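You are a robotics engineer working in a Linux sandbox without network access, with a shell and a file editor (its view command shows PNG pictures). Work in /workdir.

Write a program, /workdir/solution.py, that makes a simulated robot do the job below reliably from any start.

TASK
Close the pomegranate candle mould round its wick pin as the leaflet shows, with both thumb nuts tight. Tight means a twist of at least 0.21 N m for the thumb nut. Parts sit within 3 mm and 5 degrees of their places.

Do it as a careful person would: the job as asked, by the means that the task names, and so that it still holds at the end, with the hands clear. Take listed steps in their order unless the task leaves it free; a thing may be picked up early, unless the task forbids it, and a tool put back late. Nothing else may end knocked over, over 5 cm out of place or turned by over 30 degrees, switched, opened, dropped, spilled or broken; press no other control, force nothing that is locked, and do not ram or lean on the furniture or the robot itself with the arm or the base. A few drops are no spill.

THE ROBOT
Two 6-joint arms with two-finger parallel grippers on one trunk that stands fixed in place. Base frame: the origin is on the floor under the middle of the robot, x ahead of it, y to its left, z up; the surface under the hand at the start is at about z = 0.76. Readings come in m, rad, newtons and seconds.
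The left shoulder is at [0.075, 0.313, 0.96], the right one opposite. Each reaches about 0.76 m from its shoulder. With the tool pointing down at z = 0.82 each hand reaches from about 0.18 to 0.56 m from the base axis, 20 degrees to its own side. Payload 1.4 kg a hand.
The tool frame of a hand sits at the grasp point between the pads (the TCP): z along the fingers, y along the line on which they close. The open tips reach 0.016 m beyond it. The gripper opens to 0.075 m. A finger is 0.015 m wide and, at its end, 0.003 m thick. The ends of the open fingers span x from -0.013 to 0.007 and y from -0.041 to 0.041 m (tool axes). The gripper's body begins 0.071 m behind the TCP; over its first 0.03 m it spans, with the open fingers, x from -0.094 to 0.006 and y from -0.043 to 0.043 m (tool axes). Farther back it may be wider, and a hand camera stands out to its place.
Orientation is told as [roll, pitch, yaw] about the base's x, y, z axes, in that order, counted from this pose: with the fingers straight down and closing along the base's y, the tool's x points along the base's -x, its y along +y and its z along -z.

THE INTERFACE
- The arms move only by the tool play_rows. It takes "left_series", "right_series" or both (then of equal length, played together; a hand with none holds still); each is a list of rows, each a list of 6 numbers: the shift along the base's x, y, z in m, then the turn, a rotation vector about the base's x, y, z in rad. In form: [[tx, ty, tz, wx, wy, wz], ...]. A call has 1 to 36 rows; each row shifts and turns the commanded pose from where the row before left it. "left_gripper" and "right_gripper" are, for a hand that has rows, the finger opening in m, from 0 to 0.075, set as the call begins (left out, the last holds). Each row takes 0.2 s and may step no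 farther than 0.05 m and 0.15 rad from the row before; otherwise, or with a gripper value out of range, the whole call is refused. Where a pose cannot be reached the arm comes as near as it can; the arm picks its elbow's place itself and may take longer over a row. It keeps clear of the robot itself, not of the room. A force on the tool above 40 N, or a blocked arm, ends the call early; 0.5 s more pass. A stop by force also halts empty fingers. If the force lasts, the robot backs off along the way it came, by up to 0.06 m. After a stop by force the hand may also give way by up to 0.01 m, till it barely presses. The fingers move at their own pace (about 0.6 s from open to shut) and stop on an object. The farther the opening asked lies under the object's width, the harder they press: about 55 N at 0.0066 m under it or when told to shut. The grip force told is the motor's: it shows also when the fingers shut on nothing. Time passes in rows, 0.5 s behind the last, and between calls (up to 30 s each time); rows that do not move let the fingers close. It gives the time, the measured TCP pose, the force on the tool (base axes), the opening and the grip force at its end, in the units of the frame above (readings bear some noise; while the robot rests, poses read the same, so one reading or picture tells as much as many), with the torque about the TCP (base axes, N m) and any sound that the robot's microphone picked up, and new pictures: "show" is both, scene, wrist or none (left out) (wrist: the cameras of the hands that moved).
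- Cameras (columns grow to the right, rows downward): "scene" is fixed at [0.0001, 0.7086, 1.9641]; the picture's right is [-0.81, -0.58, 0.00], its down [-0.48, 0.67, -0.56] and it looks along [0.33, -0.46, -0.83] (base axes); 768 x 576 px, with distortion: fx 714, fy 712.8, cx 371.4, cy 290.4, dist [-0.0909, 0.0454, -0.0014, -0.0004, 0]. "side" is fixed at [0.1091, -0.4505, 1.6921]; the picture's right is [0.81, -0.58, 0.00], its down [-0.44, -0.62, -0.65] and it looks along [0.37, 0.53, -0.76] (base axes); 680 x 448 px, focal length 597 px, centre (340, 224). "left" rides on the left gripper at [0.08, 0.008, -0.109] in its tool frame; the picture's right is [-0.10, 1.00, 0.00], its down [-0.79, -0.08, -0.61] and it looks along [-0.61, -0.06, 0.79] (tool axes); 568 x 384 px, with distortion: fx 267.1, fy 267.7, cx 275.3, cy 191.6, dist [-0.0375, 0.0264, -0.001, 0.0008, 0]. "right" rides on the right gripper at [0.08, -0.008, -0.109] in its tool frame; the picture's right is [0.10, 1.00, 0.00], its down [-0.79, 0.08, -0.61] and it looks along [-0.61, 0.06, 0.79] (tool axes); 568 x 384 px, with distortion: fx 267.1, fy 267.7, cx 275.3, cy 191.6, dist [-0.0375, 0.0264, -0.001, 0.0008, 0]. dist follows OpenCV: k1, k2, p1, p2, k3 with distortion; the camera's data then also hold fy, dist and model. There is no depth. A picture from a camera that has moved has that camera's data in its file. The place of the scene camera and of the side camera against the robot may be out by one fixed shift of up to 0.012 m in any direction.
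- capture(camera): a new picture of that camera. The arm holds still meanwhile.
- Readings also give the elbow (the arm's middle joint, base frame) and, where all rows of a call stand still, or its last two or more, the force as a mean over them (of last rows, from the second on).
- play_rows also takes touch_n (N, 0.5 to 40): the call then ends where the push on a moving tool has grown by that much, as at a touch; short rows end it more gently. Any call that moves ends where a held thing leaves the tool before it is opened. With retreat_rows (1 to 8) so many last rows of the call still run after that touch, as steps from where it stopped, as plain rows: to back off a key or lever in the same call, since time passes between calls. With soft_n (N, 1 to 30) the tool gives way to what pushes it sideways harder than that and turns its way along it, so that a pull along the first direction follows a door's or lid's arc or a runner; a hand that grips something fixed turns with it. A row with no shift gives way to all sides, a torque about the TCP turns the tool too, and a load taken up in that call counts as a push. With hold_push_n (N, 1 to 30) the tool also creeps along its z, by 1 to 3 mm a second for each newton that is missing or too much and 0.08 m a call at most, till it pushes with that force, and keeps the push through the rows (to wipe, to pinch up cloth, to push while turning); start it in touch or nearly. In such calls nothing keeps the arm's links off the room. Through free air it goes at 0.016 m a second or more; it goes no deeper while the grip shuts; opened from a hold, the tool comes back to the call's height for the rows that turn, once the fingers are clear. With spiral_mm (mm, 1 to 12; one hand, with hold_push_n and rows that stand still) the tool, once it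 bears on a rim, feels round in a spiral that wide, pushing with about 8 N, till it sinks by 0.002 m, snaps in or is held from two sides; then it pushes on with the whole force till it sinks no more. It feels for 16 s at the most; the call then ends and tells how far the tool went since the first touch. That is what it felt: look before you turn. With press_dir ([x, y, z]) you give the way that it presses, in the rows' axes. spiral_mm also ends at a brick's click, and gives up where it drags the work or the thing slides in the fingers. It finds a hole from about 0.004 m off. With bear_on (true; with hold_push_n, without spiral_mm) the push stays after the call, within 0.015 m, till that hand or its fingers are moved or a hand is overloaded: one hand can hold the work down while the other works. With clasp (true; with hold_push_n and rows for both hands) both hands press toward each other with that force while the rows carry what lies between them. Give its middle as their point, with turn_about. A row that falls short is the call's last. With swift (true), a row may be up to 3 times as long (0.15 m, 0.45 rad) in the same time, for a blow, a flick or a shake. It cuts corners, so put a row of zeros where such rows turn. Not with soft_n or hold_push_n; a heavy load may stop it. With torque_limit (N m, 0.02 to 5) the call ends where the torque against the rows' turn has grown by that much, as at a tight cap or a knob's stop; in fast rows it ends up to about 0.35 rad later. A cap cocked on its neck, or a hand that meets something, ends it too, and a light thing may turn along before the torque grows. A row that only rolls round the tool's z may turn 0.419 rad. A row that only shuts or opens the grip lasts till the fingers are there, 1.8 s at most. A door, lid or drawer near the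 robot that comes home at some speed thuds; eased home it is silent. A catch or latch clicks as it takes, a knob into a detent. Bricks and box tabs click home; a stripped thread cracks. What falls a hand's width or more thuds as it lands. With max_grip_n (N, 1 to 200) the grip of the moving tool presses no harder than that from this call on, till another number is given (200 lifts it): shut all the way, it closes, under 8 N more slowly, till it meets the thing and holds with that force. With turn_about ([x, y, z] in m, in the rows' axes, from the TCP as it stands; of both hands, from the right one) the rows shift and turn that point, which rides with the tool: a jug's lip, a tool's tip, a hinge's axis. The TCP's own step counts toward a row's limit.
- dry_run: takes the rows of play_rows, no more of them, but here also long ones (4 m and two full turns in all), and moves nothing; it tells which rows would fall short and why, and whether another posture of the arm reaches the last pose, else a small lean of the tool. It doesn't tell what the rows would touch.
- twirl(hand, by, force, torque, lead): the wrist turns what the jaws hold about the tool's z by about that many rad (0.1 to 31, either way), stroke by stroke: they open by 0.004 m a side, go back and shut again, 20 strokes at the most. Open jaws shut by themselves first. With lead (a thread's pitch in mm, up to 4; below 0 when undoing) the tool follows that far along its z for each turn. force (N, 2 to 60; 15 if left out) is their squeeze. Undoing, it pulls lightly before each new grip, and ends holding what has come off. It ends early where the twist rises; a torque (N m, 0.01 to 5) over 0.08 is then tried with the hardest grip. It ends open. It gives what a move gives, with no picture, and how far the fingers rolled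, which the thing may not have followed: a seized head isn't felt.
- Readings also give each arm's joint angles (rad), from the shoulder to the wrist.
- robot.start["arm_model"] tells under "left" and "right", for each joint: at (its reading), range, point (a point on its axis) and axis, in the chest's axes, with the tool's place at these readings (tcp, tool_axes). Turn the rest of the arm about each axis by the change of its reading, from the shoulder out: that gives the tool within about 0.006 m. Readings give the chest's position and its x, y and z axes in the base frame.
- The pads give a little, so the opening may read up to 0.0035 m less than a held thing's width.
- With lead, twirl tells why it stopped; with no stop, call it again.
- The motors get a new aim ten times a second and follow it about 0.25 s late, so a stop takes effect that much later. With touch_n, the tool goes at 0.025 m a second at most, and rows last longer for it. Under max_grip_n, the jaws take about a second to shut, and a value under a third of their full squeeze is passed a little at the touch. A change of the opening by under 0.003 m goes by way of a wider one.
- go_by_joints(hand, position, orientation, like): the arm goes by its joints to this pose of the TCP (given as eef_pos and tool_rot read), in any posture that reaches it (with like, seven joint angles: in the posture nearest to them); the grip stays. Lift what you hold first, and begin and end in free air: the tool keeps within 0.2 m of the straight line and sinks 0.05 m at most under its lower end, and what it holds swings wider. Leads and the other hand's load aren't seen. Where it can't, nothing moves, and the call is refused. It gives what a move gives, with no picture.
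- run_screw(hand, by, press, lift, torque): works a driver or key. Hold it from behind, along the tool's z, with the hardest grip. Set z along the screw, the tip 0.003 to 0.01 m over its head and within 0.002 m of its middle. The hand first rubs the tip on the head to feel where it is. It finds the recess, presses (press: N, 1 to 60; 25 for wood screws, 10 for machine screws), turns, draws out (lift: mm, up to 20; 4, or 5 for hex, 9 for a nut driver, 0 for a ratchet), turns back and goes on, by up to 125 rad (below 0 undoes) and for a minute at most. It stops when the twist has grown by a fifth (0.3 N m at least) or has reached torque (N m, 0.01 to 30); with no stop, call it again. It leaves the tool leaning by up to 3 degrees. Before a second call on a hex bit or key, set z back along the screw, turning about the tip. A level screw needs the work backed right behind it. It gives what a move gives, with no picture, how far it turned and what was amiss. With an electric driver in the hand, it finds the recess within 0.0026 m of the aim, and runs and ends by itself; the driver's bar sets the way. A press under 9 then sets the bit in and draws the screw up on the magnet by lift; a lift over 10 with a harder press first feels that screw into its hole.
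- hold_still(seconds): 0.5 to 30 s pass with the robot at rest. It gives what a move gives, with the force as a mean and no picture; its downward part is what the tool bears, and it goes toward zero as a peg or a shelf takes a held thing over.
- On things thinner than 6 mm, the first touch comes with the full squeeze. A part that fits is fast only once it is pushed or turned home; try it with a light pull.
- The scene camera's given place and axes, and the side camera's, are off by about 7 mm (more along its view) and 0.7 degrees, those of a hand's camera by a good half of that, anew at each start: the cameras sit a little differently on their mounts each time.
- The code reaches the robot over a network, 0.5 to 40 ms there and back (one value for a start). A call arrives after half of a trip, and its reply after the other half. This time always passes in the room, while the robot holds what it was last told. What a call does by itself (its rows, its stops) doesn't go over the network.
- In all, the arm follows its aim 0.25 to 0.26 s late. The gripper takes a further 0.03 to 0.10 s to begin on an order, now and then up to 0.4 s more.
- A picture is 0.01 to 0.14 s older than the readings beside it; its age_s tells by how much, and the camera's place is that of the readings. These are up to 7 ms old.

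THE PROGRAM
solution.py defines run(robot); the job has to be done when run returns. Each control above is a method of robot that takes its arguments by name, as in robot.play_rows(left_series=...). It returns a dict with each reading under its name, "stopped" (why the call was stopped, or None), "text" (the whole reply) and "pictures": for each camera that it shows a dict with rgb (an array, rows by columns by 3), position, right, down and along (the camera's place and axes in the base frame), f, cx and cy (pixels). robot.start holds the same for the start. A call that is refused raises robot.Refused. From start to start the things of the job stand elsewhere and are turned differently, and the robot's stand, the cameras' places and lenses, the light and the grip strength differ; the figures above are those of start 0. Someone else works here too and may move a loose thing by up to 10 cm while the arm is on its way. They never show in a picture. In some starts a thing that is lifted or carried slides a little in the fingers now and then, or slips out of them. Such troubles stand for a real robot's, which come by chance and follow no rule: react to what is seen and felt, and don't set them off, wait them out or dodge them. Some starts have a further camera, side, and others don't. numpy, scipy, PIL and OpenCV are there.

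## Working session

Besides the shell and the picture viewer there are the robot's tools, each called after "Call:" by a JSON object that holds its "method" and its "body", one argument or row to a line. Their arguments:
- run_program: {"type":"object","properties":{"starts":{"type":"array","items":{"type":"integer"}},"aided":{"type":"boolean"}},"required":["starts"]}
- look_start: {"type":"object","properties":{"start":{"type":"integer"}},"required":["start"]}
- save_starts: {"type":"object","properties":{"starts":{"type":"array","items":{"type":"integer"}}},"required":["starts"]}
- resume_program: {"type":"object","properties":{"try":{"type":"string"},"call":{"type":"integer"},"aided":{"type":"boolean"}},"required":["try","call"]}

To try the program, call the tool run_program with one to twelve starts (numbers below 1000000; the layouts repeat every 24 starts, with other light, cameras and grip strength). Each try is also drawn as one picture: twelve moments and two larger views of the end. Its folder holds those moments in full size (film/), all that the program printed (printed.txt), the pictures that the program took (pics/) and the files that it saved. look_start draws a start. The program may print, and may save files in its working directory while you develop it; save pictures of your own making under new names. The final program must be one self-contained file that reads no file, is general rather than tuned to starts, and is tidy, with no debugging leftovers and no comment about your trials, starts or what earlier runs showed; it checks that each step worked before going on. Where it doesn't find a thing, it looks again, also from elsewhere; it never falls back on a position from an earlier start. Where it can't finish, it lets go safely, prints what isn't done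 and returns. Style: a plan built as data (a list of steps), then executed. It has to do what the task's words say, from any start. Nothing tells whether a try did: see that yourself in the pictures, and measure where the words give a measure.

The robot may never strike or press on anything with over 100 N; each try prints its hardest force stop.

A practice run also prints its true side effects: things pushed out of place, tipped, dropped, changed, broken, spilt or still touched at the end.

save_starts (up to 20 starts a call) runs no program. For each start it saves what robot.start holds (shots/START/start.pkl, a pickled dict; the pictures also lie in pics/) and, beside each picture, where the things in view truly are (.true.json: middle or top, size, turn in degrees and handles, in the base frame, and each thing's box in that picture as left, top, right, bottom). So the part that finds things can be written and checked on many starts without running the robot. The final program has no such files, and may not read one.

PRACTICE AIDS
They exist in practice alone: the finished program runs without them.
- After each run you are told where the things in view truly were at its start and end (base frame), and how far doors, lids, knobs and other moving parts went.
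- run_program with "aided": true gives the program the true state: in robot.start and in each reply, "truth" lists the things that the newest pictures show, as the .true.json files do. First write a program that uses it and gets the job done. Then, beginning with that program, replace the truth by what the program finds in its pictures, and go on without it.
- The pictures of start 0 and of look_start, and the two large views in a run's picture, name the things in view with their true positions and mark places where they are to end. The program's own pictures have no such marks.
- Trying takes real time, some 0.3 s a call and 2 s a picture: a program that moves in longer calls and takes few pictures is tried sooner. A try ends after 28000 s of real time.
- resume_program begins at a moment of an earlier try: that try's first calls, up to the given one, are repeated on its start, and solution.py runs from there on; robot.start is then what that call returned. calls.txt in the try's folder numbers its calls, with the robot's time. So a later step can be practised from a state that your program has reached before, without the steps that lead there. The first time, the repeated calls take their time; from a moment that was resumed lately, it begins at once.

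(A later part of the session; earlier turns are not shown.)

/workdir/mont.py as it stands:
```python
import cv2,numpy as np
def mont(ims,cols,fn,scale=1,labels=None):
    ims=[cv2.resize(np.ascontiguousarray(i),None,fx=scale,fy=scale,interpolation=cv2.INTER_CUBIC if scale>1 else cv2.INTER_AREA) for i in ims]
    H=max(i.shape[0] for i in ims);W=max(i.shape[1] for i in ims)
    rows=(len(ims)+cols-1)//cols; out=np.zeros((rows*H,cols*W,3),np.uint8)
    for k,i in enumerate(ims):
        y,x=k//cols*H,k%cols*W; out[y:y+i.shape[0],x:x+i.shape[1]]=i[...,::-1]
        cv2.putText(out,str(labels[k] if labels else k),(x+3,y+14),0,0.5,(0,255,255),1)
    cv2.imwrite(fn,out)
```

```bash
cd /workdir; cat src/70_handling*; cat src/80_job*
```

```text
# ---------------------------------------------------------------- handling the parts

LOWER_SEAT, UPPER_SEAT = shift(z=PLATE_TOP * MM), shift(z=(PLATE_TOP + LOWER_TOP) * MM)
NUT_SEATS = [shift(x * MM, 0, (PLATE_TOP + LOWER_TOP + UPPER_TOP) * MM) for x in (STUD_X, -STUD_X)]
REST_SPOTS = [(0.27, -0.06), (0.28, -0.2)]  # bare table between the robot and the work
SET_DOWN = 10.0  # N, the push that tells that the table bears the load
BODY_FRONT, BODY_TOP = 0.18, 0.87  # of the robot's own base, with room to spare
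LIFT = ((0, 0), (0.06, 0))  # moves that must be possible from a place: a rise and a turn each
REGRASP, MOST_RESTS, MOST_USES = 3.0, 3, 2
SLANTS = (0.12, 0.24, 0.32, 0.38, 0.43)  # a slanted hand reaches farther, but only serves to fetch a thing nearer
# Ways to come at a thing: the hand's slant, the spare opening and a cost.
WAYS_IN = [(0, 17, 0), (0, 9, 1)] + [(side * slant, 17, 2 * REGRASP + 10 * slant) for slant in SLANTS for side in (1, -1)]
# The shut fingers, one above the other, with their tips just behind a rim: the hand's longest reach.
HOOKS = np.array([hand_pose((10 * MM, 0, -3 * MM), 0, lean * DEG) @ turn(z=roll * DEG) @ shift(z=-16 * MM)
                  for lean in range(30, 65, 5) for roll in (90, -90)])
EASY_REACH, MOST_DRAW = 0.56, 0.07  # from the shoulder, and in one go
# Where to feel for a hole, from where it should be.
SEEK = np.array([(0, 0), (2, 0), (-2, 0), (0, 2), (0, -2), (3.5, 0), (-3.5, 0), (2, 2), (-2, 2), (2, -2), (-2, -2)]) * MM


def entry_over(seat):
    """How high over its seat a part meets the studs."""
    return STUD_TOP * MM - seat[2, 3]


def slanted(grasp, slant):
    """The grasp with one finger ahead of the other, its tips still to both sides of the thing."""
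    return grasp @ shift(z=12 * MM) @ turn(x=slant) @ shift(z=-12 * MM)


class Handler(Scene):
    """Chooses grasps, picks things up and sets them down."""

    def __init__(self, robot):
        super().__init__(robot)
        self.failed_picks = []

    def crowding(self, thing, hands, opening, floor):
        """What it costs that the hand comes near the floor or other things; infinite where it would run into them."""
        points, sizes = hand_body(opening)
        aheads, heights = (hands[:, axis, :3] @ points.T + hands[:, axis, 3:] - sizes for axis in (0, 2))
        low = (np.where(sizes > 0, TABLE + 7 * MM, floor[:, None] + 1 * MM) - heights).max(1)
        gaps = np.where(low < 3 * MM, np.maximum(aheads - BODY_FRONT, heights - BODY_TOP).min(1).clip(0), 0.0)
        for other in self.things:
            if other is not thing and other.pose is not None:
                local = inv(other.pose) @ hands
                near = (norm(local[:, :3, 3], axis=1) < 0.27) & (gaps > 1 * MM)
                body = points @ local[near, :3, :3].swapaxes(1, 2) + local[near, None, :3, 3]
                for ends in other.shape.boxes:
                    gaps[near] = np.minimum(gaps[near], (norm(body - np.clip(body, *ends), axis=2) - sizes).min(1))
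        return np.where(gaps > 1 * MM, 3 * np.exp(-gaps / (3 * MM)) + np.maximum(low, 0) / MM, np.inf)

    def costs(self, thing, places, grasps, moves, spare=12 * MM, slack=0.0):
        """For each arm, place and grasp: how awkward it is to hold the thing there and make the moves."""
        hands = places[:, None] @ grasps
        lowest = (places[:, 2, :3] @ thing.shape.hull.T + places[:, 2, 3:]).min(1)
        floor = np.broadcast_to(lowest[:, None] - slack, hands.shape[:2])
        down, cost = hands[..., 2, 2] < -0.4, np.full((2, *hands.shape[:2]), np.inf)
        cost[:, down] = 2 * (1 + hands[down, 2, 2]) + self.crowding(thing, hands[down], thing.shape.width + spare, floor[down])
        for arm, table in zip(self.arms, cost):
            for rise, spin in moves:
                place, grasp = np.nonzero(np.isfinite(table))
                if len(place):
                    table[place, grasp] += arm.strain(shift(z=rise) @ places[place] @ turn(z=spin) @ grasps[grasp]) / len(moves)
        return cost

    def least_costs(self, thing, place, moves):
        """For each arm and grasp: the cost with the thing at the place, or turned so that it comes to the same."""
        return self.costs(thing, place @ thing.shape.twins, thing.shape.grasps, moves).min(1)

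    def load_costs(self, arm, places, moves):
        """The costs of the places for the load as the arm holds it."""
        return self.costs(arm.load, places, inv(arm.in_hand)[None], moves, slack=4 * MM)[self.arms.index(arm), :, 0]

    def rests(self, thing):
        """Poses on the table in which the thing can be put aside."""
        others = [other.pose[:2, 3] for other in self.things if other is not thing and other.pose is not None]
        spot = max(REST_SPOTS, key=lambda spot: min([0.15] + [norm(spot - other) for other in others]))
        return shift(*spot, TABLE) @ np.vstack([thing.shape.rests(lie, 30) for lie in thing.shape.lies + thing.shape.tips])

    def detours(self, thing, direct):
        """What it costs to go on from each rest, and what each arm and grasp cost when rests may be used."""
        table = np.array([self.least_costs(thing, rest, LIFT) for rest in self.rests(thing)])
        to_go = direct
        for _ in range(MOST_RESTS):
            onward = (table + to_go).min((1, 2)) + REGRASP
            to_go = np.minimum(direct, (table + onward[:, None, None]).min(0))
        return onward, to_go

    def choose_grasp(self, thing, direct):
        """The arm, the grasp, the slant and the opening that begin the easiest way to the goal; None if there is no way."""
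        shape, places = thing.shape, thing.pose @ thing.shape.twins
        picks = np.array([self.costs(thing, places, slanted(shape.grasps, slant), LIFT, spare * MM) + cost
                          for slant, spare, cost in WAYS_IN])
        picks += 20 * norm(shape.grasps[:, :2, 3], axis=1)
        hands = places[:, None] @ shape.grasps
        for failed in self.failed_picks:
            gaps = gap_between(failed, hands)
            picks += 2 * REGRASP * np.exp(-(norm(gaps[..., :3], axis=2) / 0.03) ** 2 - (norm(gaps[..., 3:], axis=2) / 0.5) ** 2)
        total = picks + direct[:, None]
        if total.min() > picks.min() + REGRASP + 1:
            total = picks + self.detours(thing, direct)[1][:, None]
        if np.isinf(total.min()):
            return None
        way, arm, twin, grasp = np.unravel_index(total.argmin(), total.shape)
        slant, spare, _ = WAYS_IN[way]
        return self.arms[arm], shape.twins[twin] @ shape.grasps[grasp], slant, shape.width + spare * MM

    def close_in(self, arm, hand, watched, opening, heights):
        """Brings the open hand down in stages, with a look before each; hand gives its pose so high over the goal."""
        self.make_room_for(arm)
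        self.belief.loosen(watched[0], spread(2, (0, 0, 1)) if watched[0] is self.plate else spread(2, 1))
        arm.travel(hand(heights[0]), opening=opening)
        misses = 0
        for height in heights[1:]:
            misses = 0 if self.observe(arm, *watched) else misses + 1
            if misses > (height < 0.01 and len(watched) > 1):
                watched[0].lose(hand(0)[:3, 3])
                raise Setback(f"the {watched[0].name} isn't where it was")
            if not arm.lower(hand(height), trim=True, pace=0.008):
                raise Setback("the hand met something on its way down")

    def pick(self, thing, arm, grasp, slant, opening):
        """Closes in on the thing, grips it and lifts it."""
        def hand(height):
            return shift(z=height) @ thing.pose @ slanted(grasp, slant)
        self.failed_picks.append(hand(0))
        self.close_in(arm, hand, [thing.base, thing] if thing.base else [thing], opening, (0.065, 0.04, 0.02, 0.007))
        if thing.shape is NUT and any(self.on_stud(thing, seat) for seat in NUT_SEATS):
            raise Setback("the thumb nut is on a stud already")
        lying = thing is self.pin and abs(thing.pose[2, 2]) < 0.7
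        arm.line(hand(-0.005 if lying else 0), trim=True, pace=0.004)
        arm.grip(0)
        if not arm.holds(thing.shape):
            thing.lose(thing.pose[:3, 3])
            raise Setback(f"the fingers missed the {thing.name}")
        self.failed_picks.pop()
        x, _, z = (0, 0, 0) if lying and thing.base is None else (inv(arm.fingers()) @ hand(0))[:3, 3]
        arm.load, arm.load_match, arm.doubtful, arm.uses, start = thing, SURE_MATCH, bool(slant), 0, hand(0)
        arm.in_hand = arm.as_grasped = shift(x, 0, z) @ inv(grasp)
        arm.droop = 0.01 + 0.12 * abs(slant)
        thing.base, thing.place = None, arm.fingers() @ arm.in_hand
        arm.line(shift(z=0.025) @ start, pace=0.005)
        arm.rise(pace=0.012)
        self.look(arm)

    def draw_near(self, thing):
        """Draws a thing that lies too far off for any grasp toward the arm, with the fingertips."""
        def ledge(back=0.0):
            hull = apply(thing.pose, thing.shape.hull)
            return shift(*hull[:, :2].mean(0), hull[:, 2].max()) @ turn(z=arm.bearing(point)) @ shift(thing.shape.ledge - back)
        point = thing.shape.middle(thing.pose)
        arm = min(self.arms, key=lambda arm: norm(point - arm.shoulder))
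        far, costs = norm((point - arm.shoulder)[:2]) - EASY_REACH, np.array([np.inf])
        if far > 0 and thing.shape.ledge:
            hands = ledge() @ HOOKS
            costs = self.crowding(thing, hands, 0, np.full(len(hands), TABLE)) + arm.strain(hands) + 2 * hands[:, 2, 2]
        if np.isinf(costs.min()):
            thing.lose(point)
            raise Setback(f"no grasp brings the {thing.name} to its place")
        hook = HOOKS[costs.argmin()]
        self.close_in(arm, lambda height: shift(z=height) @ ledge() @ hook, [thing], 0, (0.065, 0.04, 0.02, 0.007))
        arm.line(ledge() @ hook, trim=True, pace=0.004)
        way = [shift(z=-4 * MM) @ ledge(back) @ hook for back in np.linspace(0.01, 0.01 + min(far, MOST_DRAW), 6)]
        thing.lose(way[-1][:3, 3])
        arm.line(*way, pace=0.004)
        arm.rise(pace=0.012)

    def release(self, arm, place=None, doubt=None):
        """Eases off, opens the fingers and lifts them. The load is now at that place on the plate, or has to be looked for."""
        arm.follow([arm.joints])
        thing, arm.load = arm.load, None
        if place is None:
            thing.lose(arm.fingers()[:3, 3])
        else:
            self.belief.put(thing, place, doubt, self.plate)
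        arm.grip(thing.shape.width + 12 * MM)
        arm.rise(pace=0.012)

    def put_aside(self, arm, onward=0.0):
        """Sets the load down on the table, in the rest that is easiest now and from there on; if none suits, just as it hangs."""
        thing = arm.load
        places = self.rests(thing)[:, None] @ thing.shape.twins
        costs = self.load_costs(arm, places.reshape(-1, 4, 4), LIFT).reshape(places.shape[:2])
        costs += np.minimum(onward, 100).reshape(-1, 1)
        hand = places[np.unravel_index(costs.argmin(), costs.shape)] @ inv(arm.in_hand)
        if np.isinf(costs.min()):
            hand = hand_pose(hand[:3, 3], arm.bearing(hand[:3, 3]), 0.1)
            lowest = np.vstack([apply(arm.in_hand, thing.shape.hull), FINGER])
            hand = shift(z=TABLE - apply(hand, lowest)[:, 2].min()) @ hand
        self.make_room_for(arm)
        arm.travel(shift(z=0.04) @ hand)
        arm.lower(shift(z=0.027) @ hand, pace=0.005)
        free = arm.push
        for height in np.arange(0.024, -0.012, -0.003):
            if not arm.lower(shift(z=height) @ hand, pace=0.005) or arm.push > free + SET_DOWN:
                break
        self.release(arm)

    def holder_of(self, thing):
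        return next((arm for arm in self.arms if arm.load is thing), None)

    def lies_at(self, thing, seat, height):
        """Whether the thing is already at the seat, or up to so high over it; it then counts as part of the mould."""
        self.find(self.plate, thing)
        if thing.base is self.holder or self.holder_of(thing):
            return False
        place = inv(self.plate.pose) @ thing.pose
        gaps = np.array([step_between(seat @ twin, place) for twin in thing.shape.twins])
        there = (abs(gaps - (0, 0, height / 2, 0, 0, 0)) < spread((8, 8, 4 + height / 2 / MM), 8)).all(1).any()
        if there and thing.base is None:
            self.belief.put(thing, place, spread(2, 2), self.plate)
        return there

    def on_stud(self, nut, seat):
        return self.lies_at(nut, seat, entry_over(seat) + 6 * MM)

    def fetch(self, thing, seat, moves):
        """Ends with the thing in a hand that can bring it to the seat; gives that arm, and the seat turned to suit it."""
        for _ in range(2 * MOST_RESTS):
            self.find(self.plate, thing)
            goal = self.plate.pose @ seat
            direct = self.least_costs(thing, goal, moves)
            if not self.holder_of(thing):
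                choice = self.choose_grasp(thing, direct)
                if not choice:
                    self.draw_near(thing)
                    continue
                self.pick(thing, *choice)
            arm = self.holder_of(thing)
            costs = self.load_costs(arm, goal @ thing.shape.twins, moves)
            arm.uses += 1
            if np.isfinite(costs.min()) and arm.uses <= MOST_USES and not arm.doubtful:
                return arm, seat @ thing.shape.twins[costs.argmin()]
            self.put_aside(arm, self.detours(thing, direct)[0])
        raise Setback(f"no grasp brings the {thing.name} to its place")

    def holding_at(self, arm, seat, height, aside=(0, 0)):
        """The hand's pose that has its load so high over the seat."""
        return shift(*aside, height) @ self.plate.pose @ seat @ inv(arm.in_hand)

    def height_over(self, arm, seat):
        return arm.fingers()[2, 3] - self.holding_at(arm, seat, 0)[2, 3]

    def hover(self, arm, seat, entry):
        """Brings the load over the seat, with a look at the mould past it on the way."""
        self.make_room_for(arm)
        over = arm.raised(self.holding_at(arm, seat, 0))
        near = [over @ shift(y=side) for side in (0.06, -0.06)]
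        far = [arm.outlook(self.plate.pose[:3, 3] + (0, side, 0.05), 0.22) for side in (0.09, -0.09)]
        for beside in sorted(near, key=arm.strain) + sorted(far, key=arm.strain):
            arm.travel(arm.fingers(np.clip(arm.solve(beside)[0], *arm.limits)))
            if self.observe(arm, *self.mould()):
                break
        else:
            self.plate.lose(self.plate.pose[:3, 3])
            raise Setback("the mould isn't where it was")
        arm.travel(self.holding_at(arm, seat, entry + 0.035))
        arm.line(self.holding_at(arm, seat, entry + 0.018), trim=True, pace=0.006)

    def touch_down(self, arm, seat, entry, aside, depth):
        """A last look, then down on the seat's entry, and on so much deeper if nothing is in the way."""
        self.observe(arm, *self.mould())
        aside = rot((0, 0, heading(arm.fingers()[:3, 1]) - np.pi / 2))[:2, :2] @ aside
        for height in (0.009, 0.003):
            arm.line(self.holding_at(arm, seat, entry + height, aside), trim=True, pace=0.003)
        arm.line(self.holding_at(arm, seat, entry - depth, aside), pace=0.002)
        return aside

    def insert(self, arm, seat, entry):
        """Finds the way into the seat, which begins so high over it, and lowers the load all the way."""
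        self.hover(arm, seat, entry)
        for offset in SEEK:
            self.touch_down(arm, seat, entry, offset, 0.009)
            if self.height_over(arm, seat) < entry - 0.004:
                for depth in (0.002, 0.005, 0.009):
                    arm.line(self.holding_at(arm, seat, -depth), pace=0.006)
                    if self.height_over(arm, seat) < max(depth / 2, 0.0015):
                        return
            arm.line(self.holding_at(arm, seat, entry + 0.022), pace=0.008)
        raise Setback(f"the {arm.load.name} doesn't go into its place")

    def get_clear(self):
        """Lifts the hands above the parts; one without a load opens first."""
        for arm in self.arms:
            if arm.lacks(arm.fingers()) > 0.01:
                if not arm.load:
                    arm.grip(arm.opening + 12 * MM)
                arm.rise(pace=0.012)

    def withdraw(self):
        for arm in self.arms:
            try:
                if arm.load:
                    self.put_aside(arm)
            finally:
                if arm.load:
                    self.release(arm)
        self.park()


# ---------------------------------------------------------------- the job

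Step = namedtuple("Step", "what action details", defaults=[()])
TRIES = 8
MOST_OFF, MOST_TILT = np.array([5, 5, 3.5]) * MM, 4.0 * DEG  # for the cameras; a part on its studs has less play
ON_STUDS, LET_GO = spread(0.5, (0.3, 0.3, 0.7)), spread((0.5, 0.5, 2.5), 1.5)
SNUG, ENOUGH, TIGHT = 0.2, 0.3, 0.38  # N m; the task asks for 0.21
HELD_BACK = 3.5  # N, a pull that the joints' friction doesn't account for
LEAD, FIRST_TURN = 1.25 * MM, 1.2
MOST_LEANS = np.array([2.7, 2.7, 2.7, 3.0, 3.3, 3.3]) * DEG  # of the pin, as the pushes go on; the task allows 5
PAST_UPRIGHT, PAD_GAP = 1.2 * DEG, 6.5 * MM
PIN_TOP_GRASPS = grasps([(0, 0, 78)], LEANS, 8, [yaw + side for side in (0, np.pi) for yaw in (0, 0.3, -0.3)]) @ shift(x=2 * MM)


class Job(Handler):
    """The leaflet's steps. Each checks its own result, and raises a setback if that isn't right."""

    def check(self, thing, seat):
        """Two views have to show the thing at its seat."""
        if not self.confirm(thing):
            raise Setback(f"the {thing.name} isn't where it was put")
        if (abs(thing.place[:3, 3] - seat[:3, 3]) > MOST_OFF).any() or tilt(thing.place) > MOST_TILT:
            raise Setback(f"the {thing.name} isn't all the way in its place")
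        self.belief.put(thing, seat, ON_STUDS, self.plate)

    def seat_half(self, half, seat):
        entry = entry_over(seat)
        if not self.lies_at(half, seat, 0):
            arm, turned = self.fetch(half, seat, ((0, 0), (entry + 0.03, 0)))
            self.insert(arm, turned, entry)
            self.release(arm, turned, LET_GO)
        self.check(half, seat)

    def set_pin(self):
        seat = self.pin_seat()
        if not self.lies_at(self.pin, seat, 0):
            arm, turned = self.fetch(self.pin, seat, ((0, 0), (PIN_DEPTH + 0.04, 0)))
            self.insert(arm, turned, PIN_DEPTH)
            self.release(arm, seat, PIN_PLAY)
        self.right_pin()

    def right_pin(self):
        """The pin is loose in its hole. While it leans too far, a pad eases it a little past upright."""
        def hand(height, stage=0):
            return shift(z=height) @ self.plate.pose @ stages[stage] @ PIN_TOP_GRASPS[grasp]
        self.find(self.plate)
        beyond, back = 2.3 * MM, None
        for most in MOST_LEANS:
            if not self.pin_stands(self.plate, self.pin_seat()):
                raise Setback("the wick pin isn't in the mould")
            if tilt(self.pin.place) < most:
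                print(f"The wick pin stands within {tilt(self.pin.place) / DEG:.1f} degrees of upright.")
                return
            lean = self.pin.place[:2, 2]
            if back is not None:
                beyond = np.clip(beyond + 0.04 * (PAST_UPRIGHT - lean @ back), 1 * MM, 6 * MM)
            back = -unit(lean)
            along = shift(*self.pin_seat()[:3, 3]) @ turn(z=heading(lean) - np.pi / 2)
            stages = np.array([along @ shift(y=y) for y in (norm(lean) * 0.075, -beyond - PAD_GAP, -beyond)])
            costs = self.costs(self.pin, self.plate.pose @ stages, PIN_TOP_GRASPS, LIFT, 2 * PAD_GAP).sum(1)
            costs += 8 * abs(PIN_TOP_GRASPS[:, 0, 1])
            index, grasp = np.unravel_index(costs.argmin(), costs.shape)
            arm = self.arms[index]
            self.close_in(arm, hand, self.mould(), PIN.width + 2 * PAD_GAP, (0.045, 0.025, 0.007))
            arm.line(hand(0), trim=True, pace=0.004)
            arm.line(hand(0, 1), trim=True, pace=0.001)
            arm.line(hand(0, 2), pace=0.003)
            arm.rise(pace=0.012)
        raise Setback("the wick pin keeps leaning")

    def nut_for(self, seat):
        """The nut that is on this stud, or else a loose one, the one in hand first."""
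        def rank(nut):
            studs = [stud for stud in NUT_SEATS if self.on_stud(nut, stud)]
            return (0 if studs[0] is seat else 3) if studs else 1 if self.holder_of(nut) else 2
        return min(self.nuts, key=rank)

    def start_nut(self, seat):
        """Sets a nut on the stud and starts its thread."""
        nut, entry = self.nut_for(seat), entry_over(seat)
        if self.on_stud(nut, seat):
            return
        moves = (entry, 0), (entry + 0.03, 0), (entry, -FIRST_TURN / 2), (entry, -FIRST_TURN)
        self.thread(*self.fetch(nut, seat, moves))
        if not (self.confirm(nut, 1) and self.on_stud(nut, seat)):
            raise Setback("the thumb nut didn't stay on its stud")

    def thread(self, arm, seat):
        """Feels for the stud till the thread catches. A nut that may have caught is never lifted: the mould would come along."""
        entry = entry_over(seat)
        self.hover(arm, seat, entry)
        for offset in SEEK[:5]:
            aside, caught = self.touch_down(arm, seat, entry, offset, 0.005), True
            try:
                caught = self.catches_thread(arm, seat, aside)
            finally:
                if caught and arm.load:
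                    self.release(arm, shift(z=entry) @ seat, LET_GO)
            if caught:
                return
            arm.line(self.holding_at(arm, seat, entry + 0.02), pace=0.005)
        arm.doubtful = True
        raise Setback("the thumb nut doesn't catch its thread")

    def catches_thread(self, arm, seat, aside):
        """Turns the nut on its stud, pressing lightly; if it doesn't hold then, turns it back."""
        turned, entry = [seat @ turn(z=-angle) for angle in np.linspace(0, FIRST_TURN, 9)], entry_over(seat)
        arm.line(*(self.holding_at(arm, step, entry - 0.005, aside) for step in turned), torque_limit=SNUG)
        if self.resists_pull(arm):
            return True
        arm.line(*(self.holding_at(arm, step, entry + 0.003, aside) for step in turned[::-1]))
        return False

    @staticmethod
    def resists_pull(arm):
        """Eases off the push, then pulls a little: a nut that has caught its thread holds the hand back."""
        pressed, heights, held = arm.fingers(arm.aim), [arm.fingers()[2, 3]], False
        for rise in (0.008, 0.012, 0.016):
            arm.line(shift(z=rise) @ pressed, pace=0.002)
            arm.play([STILL] * 3)
            heights.append(arm.fingers()[2, 3])
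            held = heights[-1] - heights[1] < 0.6 * (rise - 0.008) and heights[-1] - heights[0] < 0.5 * rise
            if held and arm.push < -HELD_BACK:
                break
        arm.line(shift(z=0.005) @ pressed, pace=0.003)
        return held

    def choose_stroke(self, nut, seat):
        """The arm that can turn the nut farthest in one go, and its poses on the plate during that stroke."""
        costs = self.costs(nut, self.plate.pose @ seat @ NUT.twins, NUT.grasps, ((0, 0), (0.04, 0)))
        costs[costs > CRAMPED / 2] = np.inf
        for length in (15, 13, 11, 9, 7, 5):
            total = sum(np.roll(costs, back, 1) for back in range(length))
            if np.isfinite(total.min()):
                arm, first, grasp = np.unravel_index(total.argmin(), total.shape)
                return self.arms[arm], seat @ NUT.twins[first - np.arange(length)] @ NUT.grasps[grasp]
        raise Setback("neither hand can turn the thumb nut")

    def tighten(self, seat):
        """Runs the nut down stroke by stroke till it is snug, and then gives it the full twist."""
        def hands(over):
            return shift(z=height + over) @ self.plate.pose @ stroke
        self.start_nut(seat)
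        nut = self.nut_for(seat)
        arm, stroke = self.choose_stroke(nut, seat)
        angle = norm(step_between(stroke[0], stroke[1])[3:]) * (len(stroke) - 1)
        height, opening = np.clip(nut.place[2, 3] - seat[2, 3], 0, entry_over(seat)), NUT.width + 10 * MM
        self.close_in(arm, lambda over: hands(over)[0], [*self.mould(), nut], opening, (0.04, 0.02, 0.008))
        snug, torque = height < 1.5 * MM, 0.0
        for _ in range(int(8 * 2 * np.pi / angle)):
            arm.line(hands(0)[0], trim=True)
            if snug:
                snug, torque = False, self.twist(arm, nut, hands(0))
            else:
                self.grip_nut(arm, nut)
                snug = not arm.line(*hands(0)[1:], torque_limit=SNUG, swing=0.14)
                height = max(height - LEAD * angle / (2 * np.pi), 0)
            arm.grip(opening)
            if torque > ENOUGH:
                break
            here = np.argmin([norm(gap_between(arm.fingers(), hand)[3:]) for hand in hands(0)])
            arm.line(*hands(0)[here::-1], swing=0.14)
        arm.rise(pace=0.012)
        self.belief.put(nut, seat, spread((0.5, 0.5, 4), 1.5), self.plate)
        self.check(nut, seat)
        if torque <= ENOUGH:
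            raise Setback("the thumb nut doesn't get tight")
        print(f"The thumb nut holds against {torque:.2f} N m.")

    @staticmethod
    def grip_nut(arm, nut):
        arm.grip(0)
        if not arm.holds(NUT):
            nut.lose(arm.fingers()[:3, 3])
            raise Setback("the fingers missed the thumb nut")

    def twist(self, arm, nut, hands):
        """Turns in short steps till the nut is tight, and gives the most torque beyond what the empty hand shows."""
        arm.line(hands[1])
        free, most = arm.torque(), 0.0
        self.grip_nut(arm, nut)
        for step in [nudged(a, share * step_between(a, b)) for a, b in zip(hands[1:5], hands[2:]) for share in (1 / 3, 2 / 3, 1)]:
            arm.line(step)
            most = max(most, arm.torque() - free)
            if most > TIGHT:
                break
        return most


def make_plan(job):
    first, second = zip(NUT_SEATS)
    return [
        Step("measure the left hand", job.measure_hand, (job.left,)),
        Step("measure the right hand", job.measure_hand, (job.right,)),
        Step("get the left arm's bearings", job.calibrate, (job.left,)),
        Step("get the right arm's bearings", job.calibrate, (job.right,)),
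        Step("find the parts", job.find, (job.lower, job.pin, job.upper, *job.nuts)),
        Step("put the lower half over the studs", job.seat_half, (job.lower, LOWER_SEAT)),
        Step("stand the wick pin in the lower half", job.set_pin),
        Step("close the mould with the upper half", job.seat_half, (job.upper, UPPER_SEAT)),
        Step("start the first thumb nut", job.start_nut, first),
        Step("start the second thumb nut", job.start_nut, second),
        Step("tighten the first thumb nut", job.tighten, first),
        Step("tighten the second thumb nut", job.tighten, second),
        Step("make sure that the first thumb nut is still tight", job.tighten, first),
        Step("leave the wick pin upright", job.right_pin),
    ]


def carry_out(job, step):
    for _ in range(TRIES):
        try:
            job.get_clear()
            step.action(*step.details)
            return True
        except Setback as why:
            print(f"To {step.what}: {why}.")
    return False


def run(robot):
    job = Job(robot)
    plan = make_plan(job)
    try:
        while plan and carry_out(job, plan[0]):
            plan.pop(0)
    finally:
        last = Step("take the hands away", job.withdraw)
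        undone = "; ".join(step.what for step in plan + ([] if carry_out(job, last) else [last]))
        print(f"Not done: {undone}." if undone else "The mould is closed and both thumb nuts are tight.")
```

```bash
cd /workdir; cat src/00_head* src/30_vision*; cat xbowl.py
```

```text
"""Close the pomegranate candle mould round its wick pin and tighten both thumb nuts.

The hands' cameras find each part by laying a model of its edges on their pictures. The same
pictures correct what the soft joints report. Every grasp is chosen so that the part can be set
down as it has to be, if need be by way of a rest on the table.
"""
from collections import Counter, namedtuple
from dataclasses import dataclass, replace
from itertools import product

import cv2
import numpy as np
from numpy.linalg import inv, norm
from scipy.linalg import block_diag
from scipy.spatial.transform import Rotation

MM, DEG = 1e-3, np.pi / 180
TABLE = 0.76


class Setback(Exception):
    """A step did not work out."""


# ---------------------------------------------------------------- seeing

Fit = namedtuple("Fit", "pose info match seen")  # pose in the camera, its information, share of edges found, share in view
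NO_FIT = Fit(np.eye(4), np.zeros((6, 6)), 0.0, 0.0)
GOOD_MATCH, SURE_MATCH, PIN_SHOWS, TOPPLED_SHOWS = 0.42, 0.6, 0.32, 0.42
PATCH_LEVEL = TABLE + 18 * MM  # about the middle of a part that lies on the table
SWELL = 0.15 * MM  # how much wider or narrower than its shape a part may look


def unscreened(shape, points, eye):
    """Which of the shape's points the things round it leave in sight of the eye."""
    clear = np.ones(len(points), bool)
    for T, ends in shape.screens:
        start = apply(inv(T), eye)
        near, far = np.sort((ends[:, None] - start) / (apply(inv(T), points) - start + 1e-9), 0)
        clear &= near.max(1) > np.minimum(far.min(1), 0.98)
    return clear


def ridge_between(left, middle, right):
    """From 0 to 1: how clearly the middle colours differ from those to both sides in the same way."""
    contrast = np.sqrt(np.maximum(((middle - left) * (middle - right)).sum(-1), 0))
    return contrast / (contrast + 15)


class View:
    """One picture, with what is needed to lay shapes on it."""

    def __init__(self, picture):
        self.rgb = picture["rgb"]
        self.size = np.array(self.rgb.shape[1::-1])
        self.focal = np.array([picture["f"], picture.get("fy", picture["f"])])
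        self.centre = np.array([picture["cx"], picture["cy"]])
        self.dist = np.array(picture.get("dist", np.zeros(5)), float)
        axes = np.array([picture[name] for name in ("right", "down", "along")]).T
        self.camera = pose(Rotation.from_matrix(axes).as_matrix(), picture["position"])
        self.hidden, self.known = np.zeros((2, *self.rgb.shape[:2]), bool)
        smooth = cv2.GaussianBlur(self.rgb.astype(np.float32), (0, 0), 0.7)
        self.smooth = smooth = smooth * 130 / max(np.median(smooth[self.size[1] // 2:]), 30)
        gx, gy = self.slopes = [cv2.Scharr(smooth, -1, dx, 1 - dx) / 32 for dx in (1, 0)]
        grain = np.dstack([(gx * gx - gy * gy).sum(2), 2 * (gx * gy).sum(2)]) / ((gx * gx + gy * gy).sum(2, keepdims=True) + 50)
        self.grains = {0: grain}
        red, green, blue = np.log(smooth + 12).transpose(2, 0, 1)
        pink, yellow = (tint - np.median(tint) for tint in (red + blue - 2 * green, (red + green) / 2 - blue))
        self.colours = {"pink": pink > 0.16, "yellow": (yellow - pink > 0.25) & (yellow > 0.12)}
        self.drops = self.find_drops(red - green, pink)

    @staticmethod
    def find_drops(redness, pink):
        """Middles of the small spots that are redder than all round them."""
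        lift = cv2.morphologyEx(redness, cv2.MORPH_TOPHAT, cv2.getStructuringElement(cv2.MORPH_ELLIPSE, (21, 21)))
        peak = cv2.dilate(lift, np.ones((7, 7), np.uint8))
        count, labels, stats, _ = cv2.connectedComponentsWithStats(np.uint8((lift > 0.6 * peak) & (lift > 0.16) & (pink > 0.12)))
        rows, columns = np.nonzero(labels)
        label, weight = labels[rows, columns], (lift - 0.55 * peak)[rows, columns]
        sums = [np.bincount(label, weight * value, count) for value in (columns, rows, 1)]
        small = (stats[:, 2:4].max(1) < 20) & (sums[2] > 0)
        return np.c_[sums[0], sums[1]][small] / sums[2][small, None]

    def project(self, points):
        x, y = np.moveaxis(np.clip(points[..., :2] / np.maximum(points[..., 2:], 0.01), -3, 3), -1, 0)
        k1, k2, p1, p2, k3 = self.dist
        r = np.minimum(x * x + y * y, 2)
        gain = 1 + r * (k1 + r * (k2 + r * k3))
        bent = np.stack([x * gain + 2 * p1 * x * y + p2 * (r + 2 * x * x), y * gain + p1 * (r + 2 * y * y) + 2 * p2 * x * y], -1)
        return bent * self.focal + self.centre

    def ray(self, pixel):
        point = np.r_[(pixel - self.centre) / self.focal, 1]
        for _ in range(4):
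            point[:2] += (pixel - self.project(point)) / self.focal
        return unit(point)

    def on_level(self, pixel, height):
        """The place in the room at this height that the pixel shows."""
        way = self.camera[:3, :3] @ self.ray(pixel)
        return self.camera[:3, 3] + way * (height - self.camera[2, 3]) / min(way[2], -0.05)

    def outline(self, hulls, margin):
        """A mask of convex bodies that are given in the camera's frame."""
        mask = np.zeros(self.hidden.shape, np.uint8)
        for hull in hulls:
            cv2.fillConvexPoly(mask, cv2.convexHull(np.round(self.project(hull)).astype(np.int32)), 1)
        return cv2.dilate(mask, np.ones((2 * margin + 1,) * 2, np.uint8)) > 0

    def at(self, image, pixels):
        columns, rows = np.moveaxis(np.clip(np.round(pixels).astype(int), 0, self.size - 1), -1, 0)
        return image[rows, columns]

    def free(self, pixels):
        return ((pixels > 2) & (pixels < self.size - 3)).all(-1) & ~self.at(self.hidden, pixels)

    def shown(self, shape, T, points):
        seen = apply(T, points)
        return self.free(self.project(seen)) & (seen[:, 2] > 0.03) & unscreened(shape, points, inv(T)[:3, 3])

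    def motion(self, T, points):
        """How the points' pixels move with a small step of the pose T, and as the shape swells round its z."""
        x, y, z = apply(T, points).T
        lens = np.zeros((len(points), 2, 3))
        lens[:, 0, 0], lens[:, 1, 1], lens[:, 0, 2], lens[:, 1, 2] = 1 / z, 1 / z, -x / z ** 2, -y / z ** 2
        lens = lens * self.focal[:, None] @ T[:3, :3]
        return np.concatenate([lens, np.cross(points[:, None], lens), lens[..., :2] @ points[:, :2, None]], 2)

    def lay(self, shape, T):
        """The shape's edge points at the pose T, their pixels and the edges' normals in the picture."""
        edges = np.vstack(shape.edges(inv(T)[:3, 3] / MM))
        points = edges[:, :3] * MM
        pixels = self.project(apply(T, points))
        along = unit(self.project(apply(T, points + edges[:, 3:] * 1e-4)) - pixels)
        return points, pixels, np.c_[-along[:, 1], along[:, 0]]

    def edges_near(self, pixels, normals, reach):
        """Along each normal: where the picture has edges that run the right way, and how clear they are."""
        steps = np.arange(-reach - 0.5, reach + 0.6, 0.5)
        probes = np.float32(pixels[:, None] + steps[:, None] * normals[:, None])
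        gx, gy = (cv2.remap(slope, probes, None, cv2.INTER_CUBIC, borderMode=cv2.BORDER_REPLICATE) for slope in self.slopes)
        nx, ny = normals.T[:, :, None, None]
        across, along = norm(gx * nx + gy * ny, axis=2), norm(gy * nx - gx * ny, axis=2)
        before, here, after = across[:, :-2], across[:, 1:-1], across[:, 2:]
        fine = np.clip(0.5 * (before - after) / (before - 2 * here + after - 1e-6), -0.5, 0.5)
        clear = np.maximum(here ** 2 - 2 * along[:, 1:-1] ** 2, 0) / (here ** 2 + 25) * ((here > before) & (here >= after))
        return steps[1:-1] + 0.5 * fine, clear * (1 + np.minimum(here, 40) / 40) / 2

    def fit(self, shape, guess, prior, reach):
        """The pose near the guess at which the shape's edges and wax drops lie best on the picture."""
        T, drops = guess, np.reshape(shape.drops, (-1, 3))
        for width in (reach, max(reach / 2, 2), 2):
            points, pixels, normals = self.lay(shape, T)
            shown, spots = self.shown(shape, T, points), drops[self.shown(shape, T, drops)]
            if shown.sum() < 10:
                return NO_FIT
            places, clear = self.edges_near(pixels[shown], normals[shown], width)
            slope = np.einsum("ni,nij->nj", normals[shown], self.motion(T, points[shown]))
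            gaps, spot_slope = self.drops - self.project(apply(T, spots))[:, None], self.motion(T, spots)
            step, drift = np.zeros(7), np.r_[step_between(guess, T), 0]
            held = block_diag(prior, (norm(points[:, :2], axis=1).max() / SWELL) ** 2)
            for blur in np.geomspace(width / 2, max(width / 6, 0.5), 6):
                like = clear * np.exp(-0.5 * ((places - (slope @ step)[:, None]) / blur) ** 2)
                share = like / (like.sum(1, keepdims=True) + 0.15)
                spot_like = np.exp(-0.25 * ((gaps - (spot_slope @ step)[:, None]) ** 2).sum(2) / blur ** 2)
                spot_share = 10 * spot_like / (spot_like.sum(1, keepdims=True) + 0.1)
                info = slope.T * share.sum(1) @ slope + np.einsum("n,nij,nik->jk", spot_share.sum(1), spot_slope, spot_slope)
                pull = slope.T @ (share * places).sum(1) + np.einsum("nm,nmi,nij->j", spot_share, gaps, spot_slope)
                noise = (2 * blur) ** 2
                step = np.linalg.solve(info / noise + held, pull / noise - held @ drift)
            T = nudged(T, step[:6])
        info = info[:6, :6] - np.outer(info[6, :6], info[6, :6]) / (info[6, 6] + held[6, 6])
        match = (share.sum() + spot_share.sum()) / (shown.sum() + 10 * len(spots))
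        return Fit(T, info, match, shown.sum() / max(unscreened(shape, points, inv(T)[:3, 3]).sum(), 10))

    def patches(self, colour, size):
        """Places on the table where there is a patch of this colour and about this area."""
        mask = np.uint8(self.colours[colour] & ~self.hidden & ~self.known)
        _, _, stats, middles = cv2.connectedComponentsWithStats(cv2.morphologyEx(mask, cv2.MORPH_OPEN, np.ones((3, 3), np.uint8)))
        places = [self.on_level(pixel, PATCH_LEVEL) for pixel in middles[1:]]
        return [place for place, area in zip(places, stats[1:, 4])
                if 0.15 < area * (self.distance(place) / self.focal[0]) ** 2 / size < 5]

    def lying_pins(self, place):
        """Level poses round the place, the clearest first, where a line of the pin's length is lighter or of another hue."""
        reach, length = 120, int(PIN_LENGTH)
        size, found = 2 * reach + 1, []
        grid = np.c_[np.mgrid[:size, :size].reshape(2, -1).T - reach, np.zeros(size ** 2)] * MM
        pixels = np.float32(self.project(apply(inv(self.camera), place + grid))).reshape(size, size, 2)
        tints = np.log(cv2.remap(self.smooth, pixels, None, cv2.INTER_LINEAR) + 12)
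        light = tints.mean(2, keepdims=True)
        from_above = np.dstack([light, 4 * (tints - light)]), np.float32(self.free(pixels))
        for angle in np.arange(0, 180, 2.0):
            turning = cv2.getRotationMatrix2D((reach, reach), -angle, 1)
            image, shown = (cv2.blur(cv2.warpAffine(layer, turning, (size, size)), (1, 5)) for layer in from_above)
            left, right = np.roll(image, 4, 1), np.roll(image, -4, 1)
            change = np.maximum(image - (left + right) / 2, (0, -9, -9, -9))
            contrast = np.maximum(norm(change, axis=2) - norm(left - right, axis=2) / 2, 0)
            rod = cv2.dilate(contrast / (contrast + 0.08), np.ones((1, 2)))
            rod = cv2.blur(np.where(cv2.erode(shown, np.ones((1, 9))) > 0.9, rod, 0.15), (1, length // 4))
            body = np.array([np.roll(rod, round(length * part / 8), 0) for part in (-3, -1, 1, 3)])
            ends = np.array([np.roll(cv2.dilate(rod, np.ones((1, 9))), round(length * part / 8), 0) for part in (-5.4, 5.4)])
            score = (body.mean(0) + body.min(0)) / 2 - (ends.mean(0) + ends.max(0)) / 2
            x, y = np.subtract(np.unravel_index(score.argmax(), score.shape), reach) * MM
            found.append((score.max(), shift(*place) @ turn(z=angle * DEG) @ shift(x - length / 2 * MM, y) @ turn(y=np.pi / 2)))
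        return [T for score, T in sorted(found, key=lambda item: -item[0]) if score > PIN_SHOWS]

    def pin_scores(self, poses, lowest):
        """For each pose of the pin in the camera: how much its shaft, from so many mm up, differs from both sides of it."""
        along = poses[:, None, :3, 2]
        shafts = poses[:, None, :3, 3] + along * np.linspace(lowest, PIN_LENGTH - 2, 40)[:, None] * MM
        aside = unit(np.cross(along, shafts)) * MM
        pixels = [np.float32(self.project(shafts + step * aside)) for step in (-2.6, -0.7, 0.7, 2.6)]
        left, *inner, right = (cv2.remap(self.smooth, row, None, cv2.INTER_CUBIC) for row in pixels)
        return (ridge_between(left, np.mean(inner, 0), right) * self.free(pixels[1])).mean(1)

    def distance(self, place):
        return norm(place - self.camera[:3, 3])

    def slide(self, shape, T):
        """The pose T, slid over the picture to where the grain suits its edges best, and a score for that."""
        points, pixels, normals = (values[::2] for values in self.lay(shape, T))
        stride = int(np.clip(np.ptp(pixels, axis=0).max() / 60, 0, 3)) + 1
        if stride not in self.grains:
            self.grains[stride] = cv2.GaussianBlur(self.grains[0], (0, 0), 0.5 + 0.6 * stride)
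        slides = np.mgrid[-12:13, -12:13].reshape(2, -1).T * stride
        probes, (nx, ny) = pixels + slides[:, None], normals.T
        suits = (self.at(self.grains[stride], probes) * np.c_[nx * nx - ny * ny, 2 * nx * ny]).sum(2)
        scores = (suits * self.free(probes) * unscreened(shape, points, inv(T)[:3, 3])).mean(1) * stride ** 0.5
        middle = shape.middle(T)
        way = self.ray(self.project(middle) + slides[scores.argmax()])
        return scores.max(), shift(*way * middle[2] / way[2] - middle) @ T

    def search(self, shape, guesses, tries=8):
        """The best fit that the most promising of many rough poses in the room lead to."""
        ranked = sorted((self.slide(shape, inv(self.camera) @ T) for T in guesses), key=lambda item: -item[0])
        fits = [self.fit(shape, T, stiffness(10, 5), 7) for _, T in ranked[:tries]]
        ways = spins(2 if len(shape.drops) else 1)
        fits = [self.fit(shape, fit.pose @ way, stiffness(10, 5), 2) for fit in fits if fit.match for way in ways]
        fits = [fit for fit in fits if fit.seen > 0.4 and self.coloured(shape, fit.pose) > 0.55]
        return max(fits, key=lambda fit: fit.match, default=NO_FIT)

    def coloured(self, shape, T):
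        """How much more of the shape's picture has its colour than of the band round it."""
        if not shape.colour:
            return 1.0
        inside, near, far = (self.outline([apply(T, shape.hull)], margin) & ~self.hidden for margin in (0, 2, 7))
        band, colour = far & ~near & ~self.known, self.colours[shape.colour]
        return (colour & inside).sum() / (inside.sum() + 1) - (colour & band).sum() / (band.sum() + 1)

# ---- dev: let the pin go beside its hole, to practise finding it again
def misplace(job, k):
    rng = np.random.default_rng(int(job.left.robot.start['pictures']['left']['rgb'].sum()) + k)
    seat = job.pin_seat()
    arm, turned = job.fetch(job.pin, seat, ((0, 0), (PIN_DEPTH + 0.04, 0)))
    job.hover(arm, turned, PIN_DEPTH)
    a = rng.uniform(0, 6.28); aside = rng.uniform(5, 10) * MM * np.array([np.cos(a), np.sin(a)])
    arm.line(job.holding_at(arm, turned, PIN_DEPTH + rng.uniform(.004, .02), aside), trim=True, pace=0.004)
    job.release(arm)
    log(' MISPLACED')
def quick(job):
    seat = job.pin_seat()
    if not job.lies_at(job.pin, seat, 0):
        arm, turned = job.fetch(job.pin, seat, ((0, 0), (PIN_DEPTH + 0.04, 0)))
        job.insert(arm, turned, PIN_DEPTH)
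        job.release(arm, seat, PIN_PLAY)
    if not job.pin_stands(job.plate, seat): raise Setback('not in the mould')
    print('pin in again')
_mp = make_plan
def make_plan(job):
    p = _mp(job)[:6]; p[4] = Step('find', job.find, (job.lower, job.pin, job.upper))
    for k in range(3): p += [Step('misplace', misplace, (job, k)), Step('recover', quick, (job,))]
    return p
TRIES = 4
```

```bash
cd /workdir; for s in 1 4 9 3; do echo "=== $s"; grep -n "toppled\|lies\|MISS\|grasp\|##\|MISPL" runs/047_start$s/log.txt | cut -c1-170 | tail -32; done; cat mo.py mp.py
```

```text
=== 1
73:[71]  grasp lower mould half left lean10 [ 0.  0. 30.] (0, 0.07500000000000001) 1.1s
109:[112]  grasp wick pin left lean15 [ 0.  0. 55.] (0, 0.02) 2.4s
133:[140]  MISPLACED
160:[164]  toppled True [-55.7  12. ] err[27.5  1.2  0.7] tilt 84.0/90 [-38.   6.] scores 0.37 0.41 0.69 0.72
161:[164]  grasp wick pin left lean45 [-13.5   7.8  85.6] (0.38, 0.02) 0.3s
176:[177] ## To recover: the fingers missed the wick pin.
203:[203]  toppled True [-55.7   6. ] err[26.5  0.8  0.8] tilt 78.1/90 [-38.   7.] scores 0.53 0.54 0.58 0.65
204:[203]  grasp wick pin left lean60 [-10.6 -12.6  79.5] (0, 0.012) 0.5s
208:[206] ## To recover: the left hand can't reach there.
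209:[206]  no grasp
210:[206] ##    draw near wick pin [471.1  61.2 799.7]
211:[206] ## To recover: no grasp brings the wick pin to its place.
237:[230]  toppled True [-55.6   9.9] err[26.9  1.5  0.8] tilt 80.0/90 [-38.   7.] scores 0.41 0.45 0.71 0.71
238:[230]  grasp wick pin left lean45 [-14.6  -5.3  85.6] (0, 0.012) 0.4s
253:[243] ## To recover: the fingers missed the wick pin.
255:[246] ## Not done: recover; misplace; recover; misplace; recover.
256:[246] ## 05:19:36 calls 246 pics 68 real 480s (moves 365, pics 55)
=== 4
67:[65]  grasp lower mould half left lean30 [-20.   0.  30.] (-0.32, 0.07500000000000001) 0.9s
82:[86] ##    put aside lower mould half
97:[105]  grasp lower mould half left lean10 [ 0.  0. 30.] (0, 0.07500000000000001) 0.6s
132:[144]  grasp wick pin left lean20 [ 0.  0. 55.] (0, 0.02) 1.9s
156:[173]  MISPLACED
183:[197]  toppled False   [69. -5.] scores 0.19 0.17 0.13 0.55
191:[220]  lies False [388.3 219.8 767. ] 
197:[235]  lies False [ 593.9 -128.4  767. ] 
202:[248]  lies False [ 390.3 -170.5  767. ] 
210:[271]  lies False [ 388.7 -281.7  767. ] 
217:[287]  lies False [585.6 405.7 767. ] 
219:[291] ## To recover: the wick pin is nowhere to be seen.
245:[316]  toppled False   [69. -5.] scores 0.18 0.18 0.14 0.49
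250:[328]  lies False [539.3 171.1 767. ] 
257:[348]  lies False [387.6 246.9 767. ] 
267:[369]  lies False [ 604.4 -127.5  767. ] 
272:[382]  lies False [ 389.  -159.4  767. ] 
280:[405]  lies False [ 312.1 -269.   767. ] 
290:[428]  lies False [ 737.  -461.3  767. ] 
291:[428] ## To recover: the wick pin is nowhere to be seen.
317:[453]  toppled False   [69. -5.] scores 0.19 0.16 0.13 0.54
326:[468]  lies True [535.   27.8 767. ] err[ 2.4 -1.5  7.4] tilt 83.3/102
327:[468]  grasp wick pin right lean120 [-15.5   5.6   5.5] (0, 0.012) 0.9s
435:[562] ## To recover: the wick pin slipped out of the fingers.
461:[588]  toppled True [ 39.  -41.1] err[ 15.  -10.7   0.7] tilt 81.5/90 [10. -9.] scores 0.78 0.75 0.78 0.59
462:[588]  grasp wick pin right lean60 [-15.5  -5.6  79.5] (0, 0.02) 1.5s
478:[601] ## To recover: the fingers missed the wick pin.
480:[604] ## Not done: recover; misplace; recover; misplace; recover.
481:[604] ## 05:30:44 calls 604 pics 160 real 1195s (moves 951, pics 127)
=== 9
73:[83]  grasp lower mould half left lean10 [ 0.  0. 30.] (0, 0.07500000000000001) 1.6s
94:[109]     MISS clamp pla m0.00 s0.00 
108:[123]  grasp wick pin left lean15 [ 0.  0. 55.] (0, 0.02) 1.9s
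132:[151]  MISPLACED
159:[175]  toppled False   [74. -8.] scores 0.07 0.03 0.27 0.43
165:[190]  lies False [514.4 213.8 767. ] 
170:[203]  lies False [ 539. -176.  767.] 
177:[222]  lies False [637.  -79.4 767. ] 
182:[235]  lies False [ 414.8 -171.6  767. ] 
186:[244]  lies False [ 310.8 -167.5  767. ] 
198:[270]  lies True [ 559.7 -343.1  767. ] err[  26.7 -396.1    0.7] tilt 90.6/103
199:[270]  grasp wick pin right lean120 [-16.2   2.9   5.5] (0, 0.02) 0.9s
201:[273]     MISS wick pin m0.24 s1.00 sur0.3
202:[273] ## To recover: the wick pin isn't where it was.
210:[287]  lies True [ 558.7 -373.3  767. ] err[  29.8 -406.5   -7.7] tilt 89.6/103
211:[287]  grasp wick pin right lean65 [-16.6   0.   77.7] (0, 0.02) 0.8s
213:[290]     MISS wick pin m0.29 s1.00 sur1.1
214:[290] ## To recover: the wick pin isn't where it was.
222:[304]  lies True [ 559.5 -367.9  767. ] err[  27.  -399.4   -1. ] tilt 90.9/103
223:[304]  grasp wick pin right lean120 [-15.5   5.6   5.5] (0, 0.012) 0.9s
225:[307]     MISS wick pin m0.30 s0.91 sur0.8
226:[307] ## To recover: the wick pin isn't where it was.
234:[321]  lies True [ 557.3 -363.7  767. ] err[  30.  -403.5   -8.9] tilt 90.4/103
235:[321]  grasp wick pin right lean70 [-16.5   0.   21. ] (0, 0.02) 1.1s
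237:[324]     MISS wick pin m0.33 s1.00 sur1.2
238:[324] ## To recover: the wick pin isn't where it was.
240:[327] ## Not done: recover; misplace; recover; misplace; recover.
241:[327] ## 05:22:39 calls 327 pics 94 real 714s (moves 561, pics 76)
=== 3
73:[65]  grasp lower mould half left lean10 [ 0.  0. 30.] (0, 0.07500000000000001) 1.0s
108:[105]  grasp wick pin left lean15 [ 0.  0. 55.] (0, 0.02) 2.0s
132:[133]  MISPLACED
159:[157]  toppled False   [70. 14.] scores 0.22 0.18 0.16 0.31
169:[175]  lies True [515.9  83.5 767. ] err[-5.6 -6.4  2.4] tilt 90.4/90
170:[175]  grasp wick pin right lean125 [-16.1   2.8   3.6] (0, 0.02) 0.6s
223:[230] ## pin in again
225:[230]  grasp wick pin left lean10 [ 0.  0. 55.] (0, 0.02) 1.9s
249:[259]  MISPLACED
277:[283] ## pin in again
279:[283]  grasp wick pin left lean5 [ 0.  0. 55.] (0, 0.02) 2.0s
286:[289]     MISS wick pin m0.40 s1.00 sur1.6
303:[311]  MISPLACED
330:[335]  toppled True [-5.6 56.7] err[ -1.5 -20.1   0.3] tilt 84.4/90 [-12.  34.] scores 0.43 0.42 0.64 0.73
331:[335]  grasp wick pin left lean45 [-15.3   2.7  85.6] (0, 0.012) 0.3s
376:[381] ## pin in again
378:[382] ## The mould is closed and both thumb nuts are tight.
379:[382] ## 05:24:12 calls 382 pics 96 real 806s (moves 652, pics 80)
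import sys,glob,cv2
from mont import mont
run=sorted(glob.glob('runs/'+sys.argv[1]+'*'),key=len)[0]; fs=sorted(glob.glob(run+'/o*.jpg'))
sel=[f for f in fs if len(sys.argv)<5 or any(k in f.split('/')[-1] for k in sys.argv[4:])]
mont([cv2.imread(f)[...,::-1] for f in sel],int(sys.argv[2]),'v/a.png',float(sys.argv[3]),[f.split('/')[-1][:-4] for f in sel])
import sys,glob,cv2
from mont import mont
run,cols,scale=sys.argv[1],int(sys.argv[2]),float(sys.argv[3]); tags=sys.argv[4:]
fs=[glob.glob(f'runs/{run}/pics/{t}_*.png')[0] for t in tags]
mont([cv2.imread(f)[::-1,::-1,::-1] for f in fs],cols,'v/a.png',scale,tags)
```

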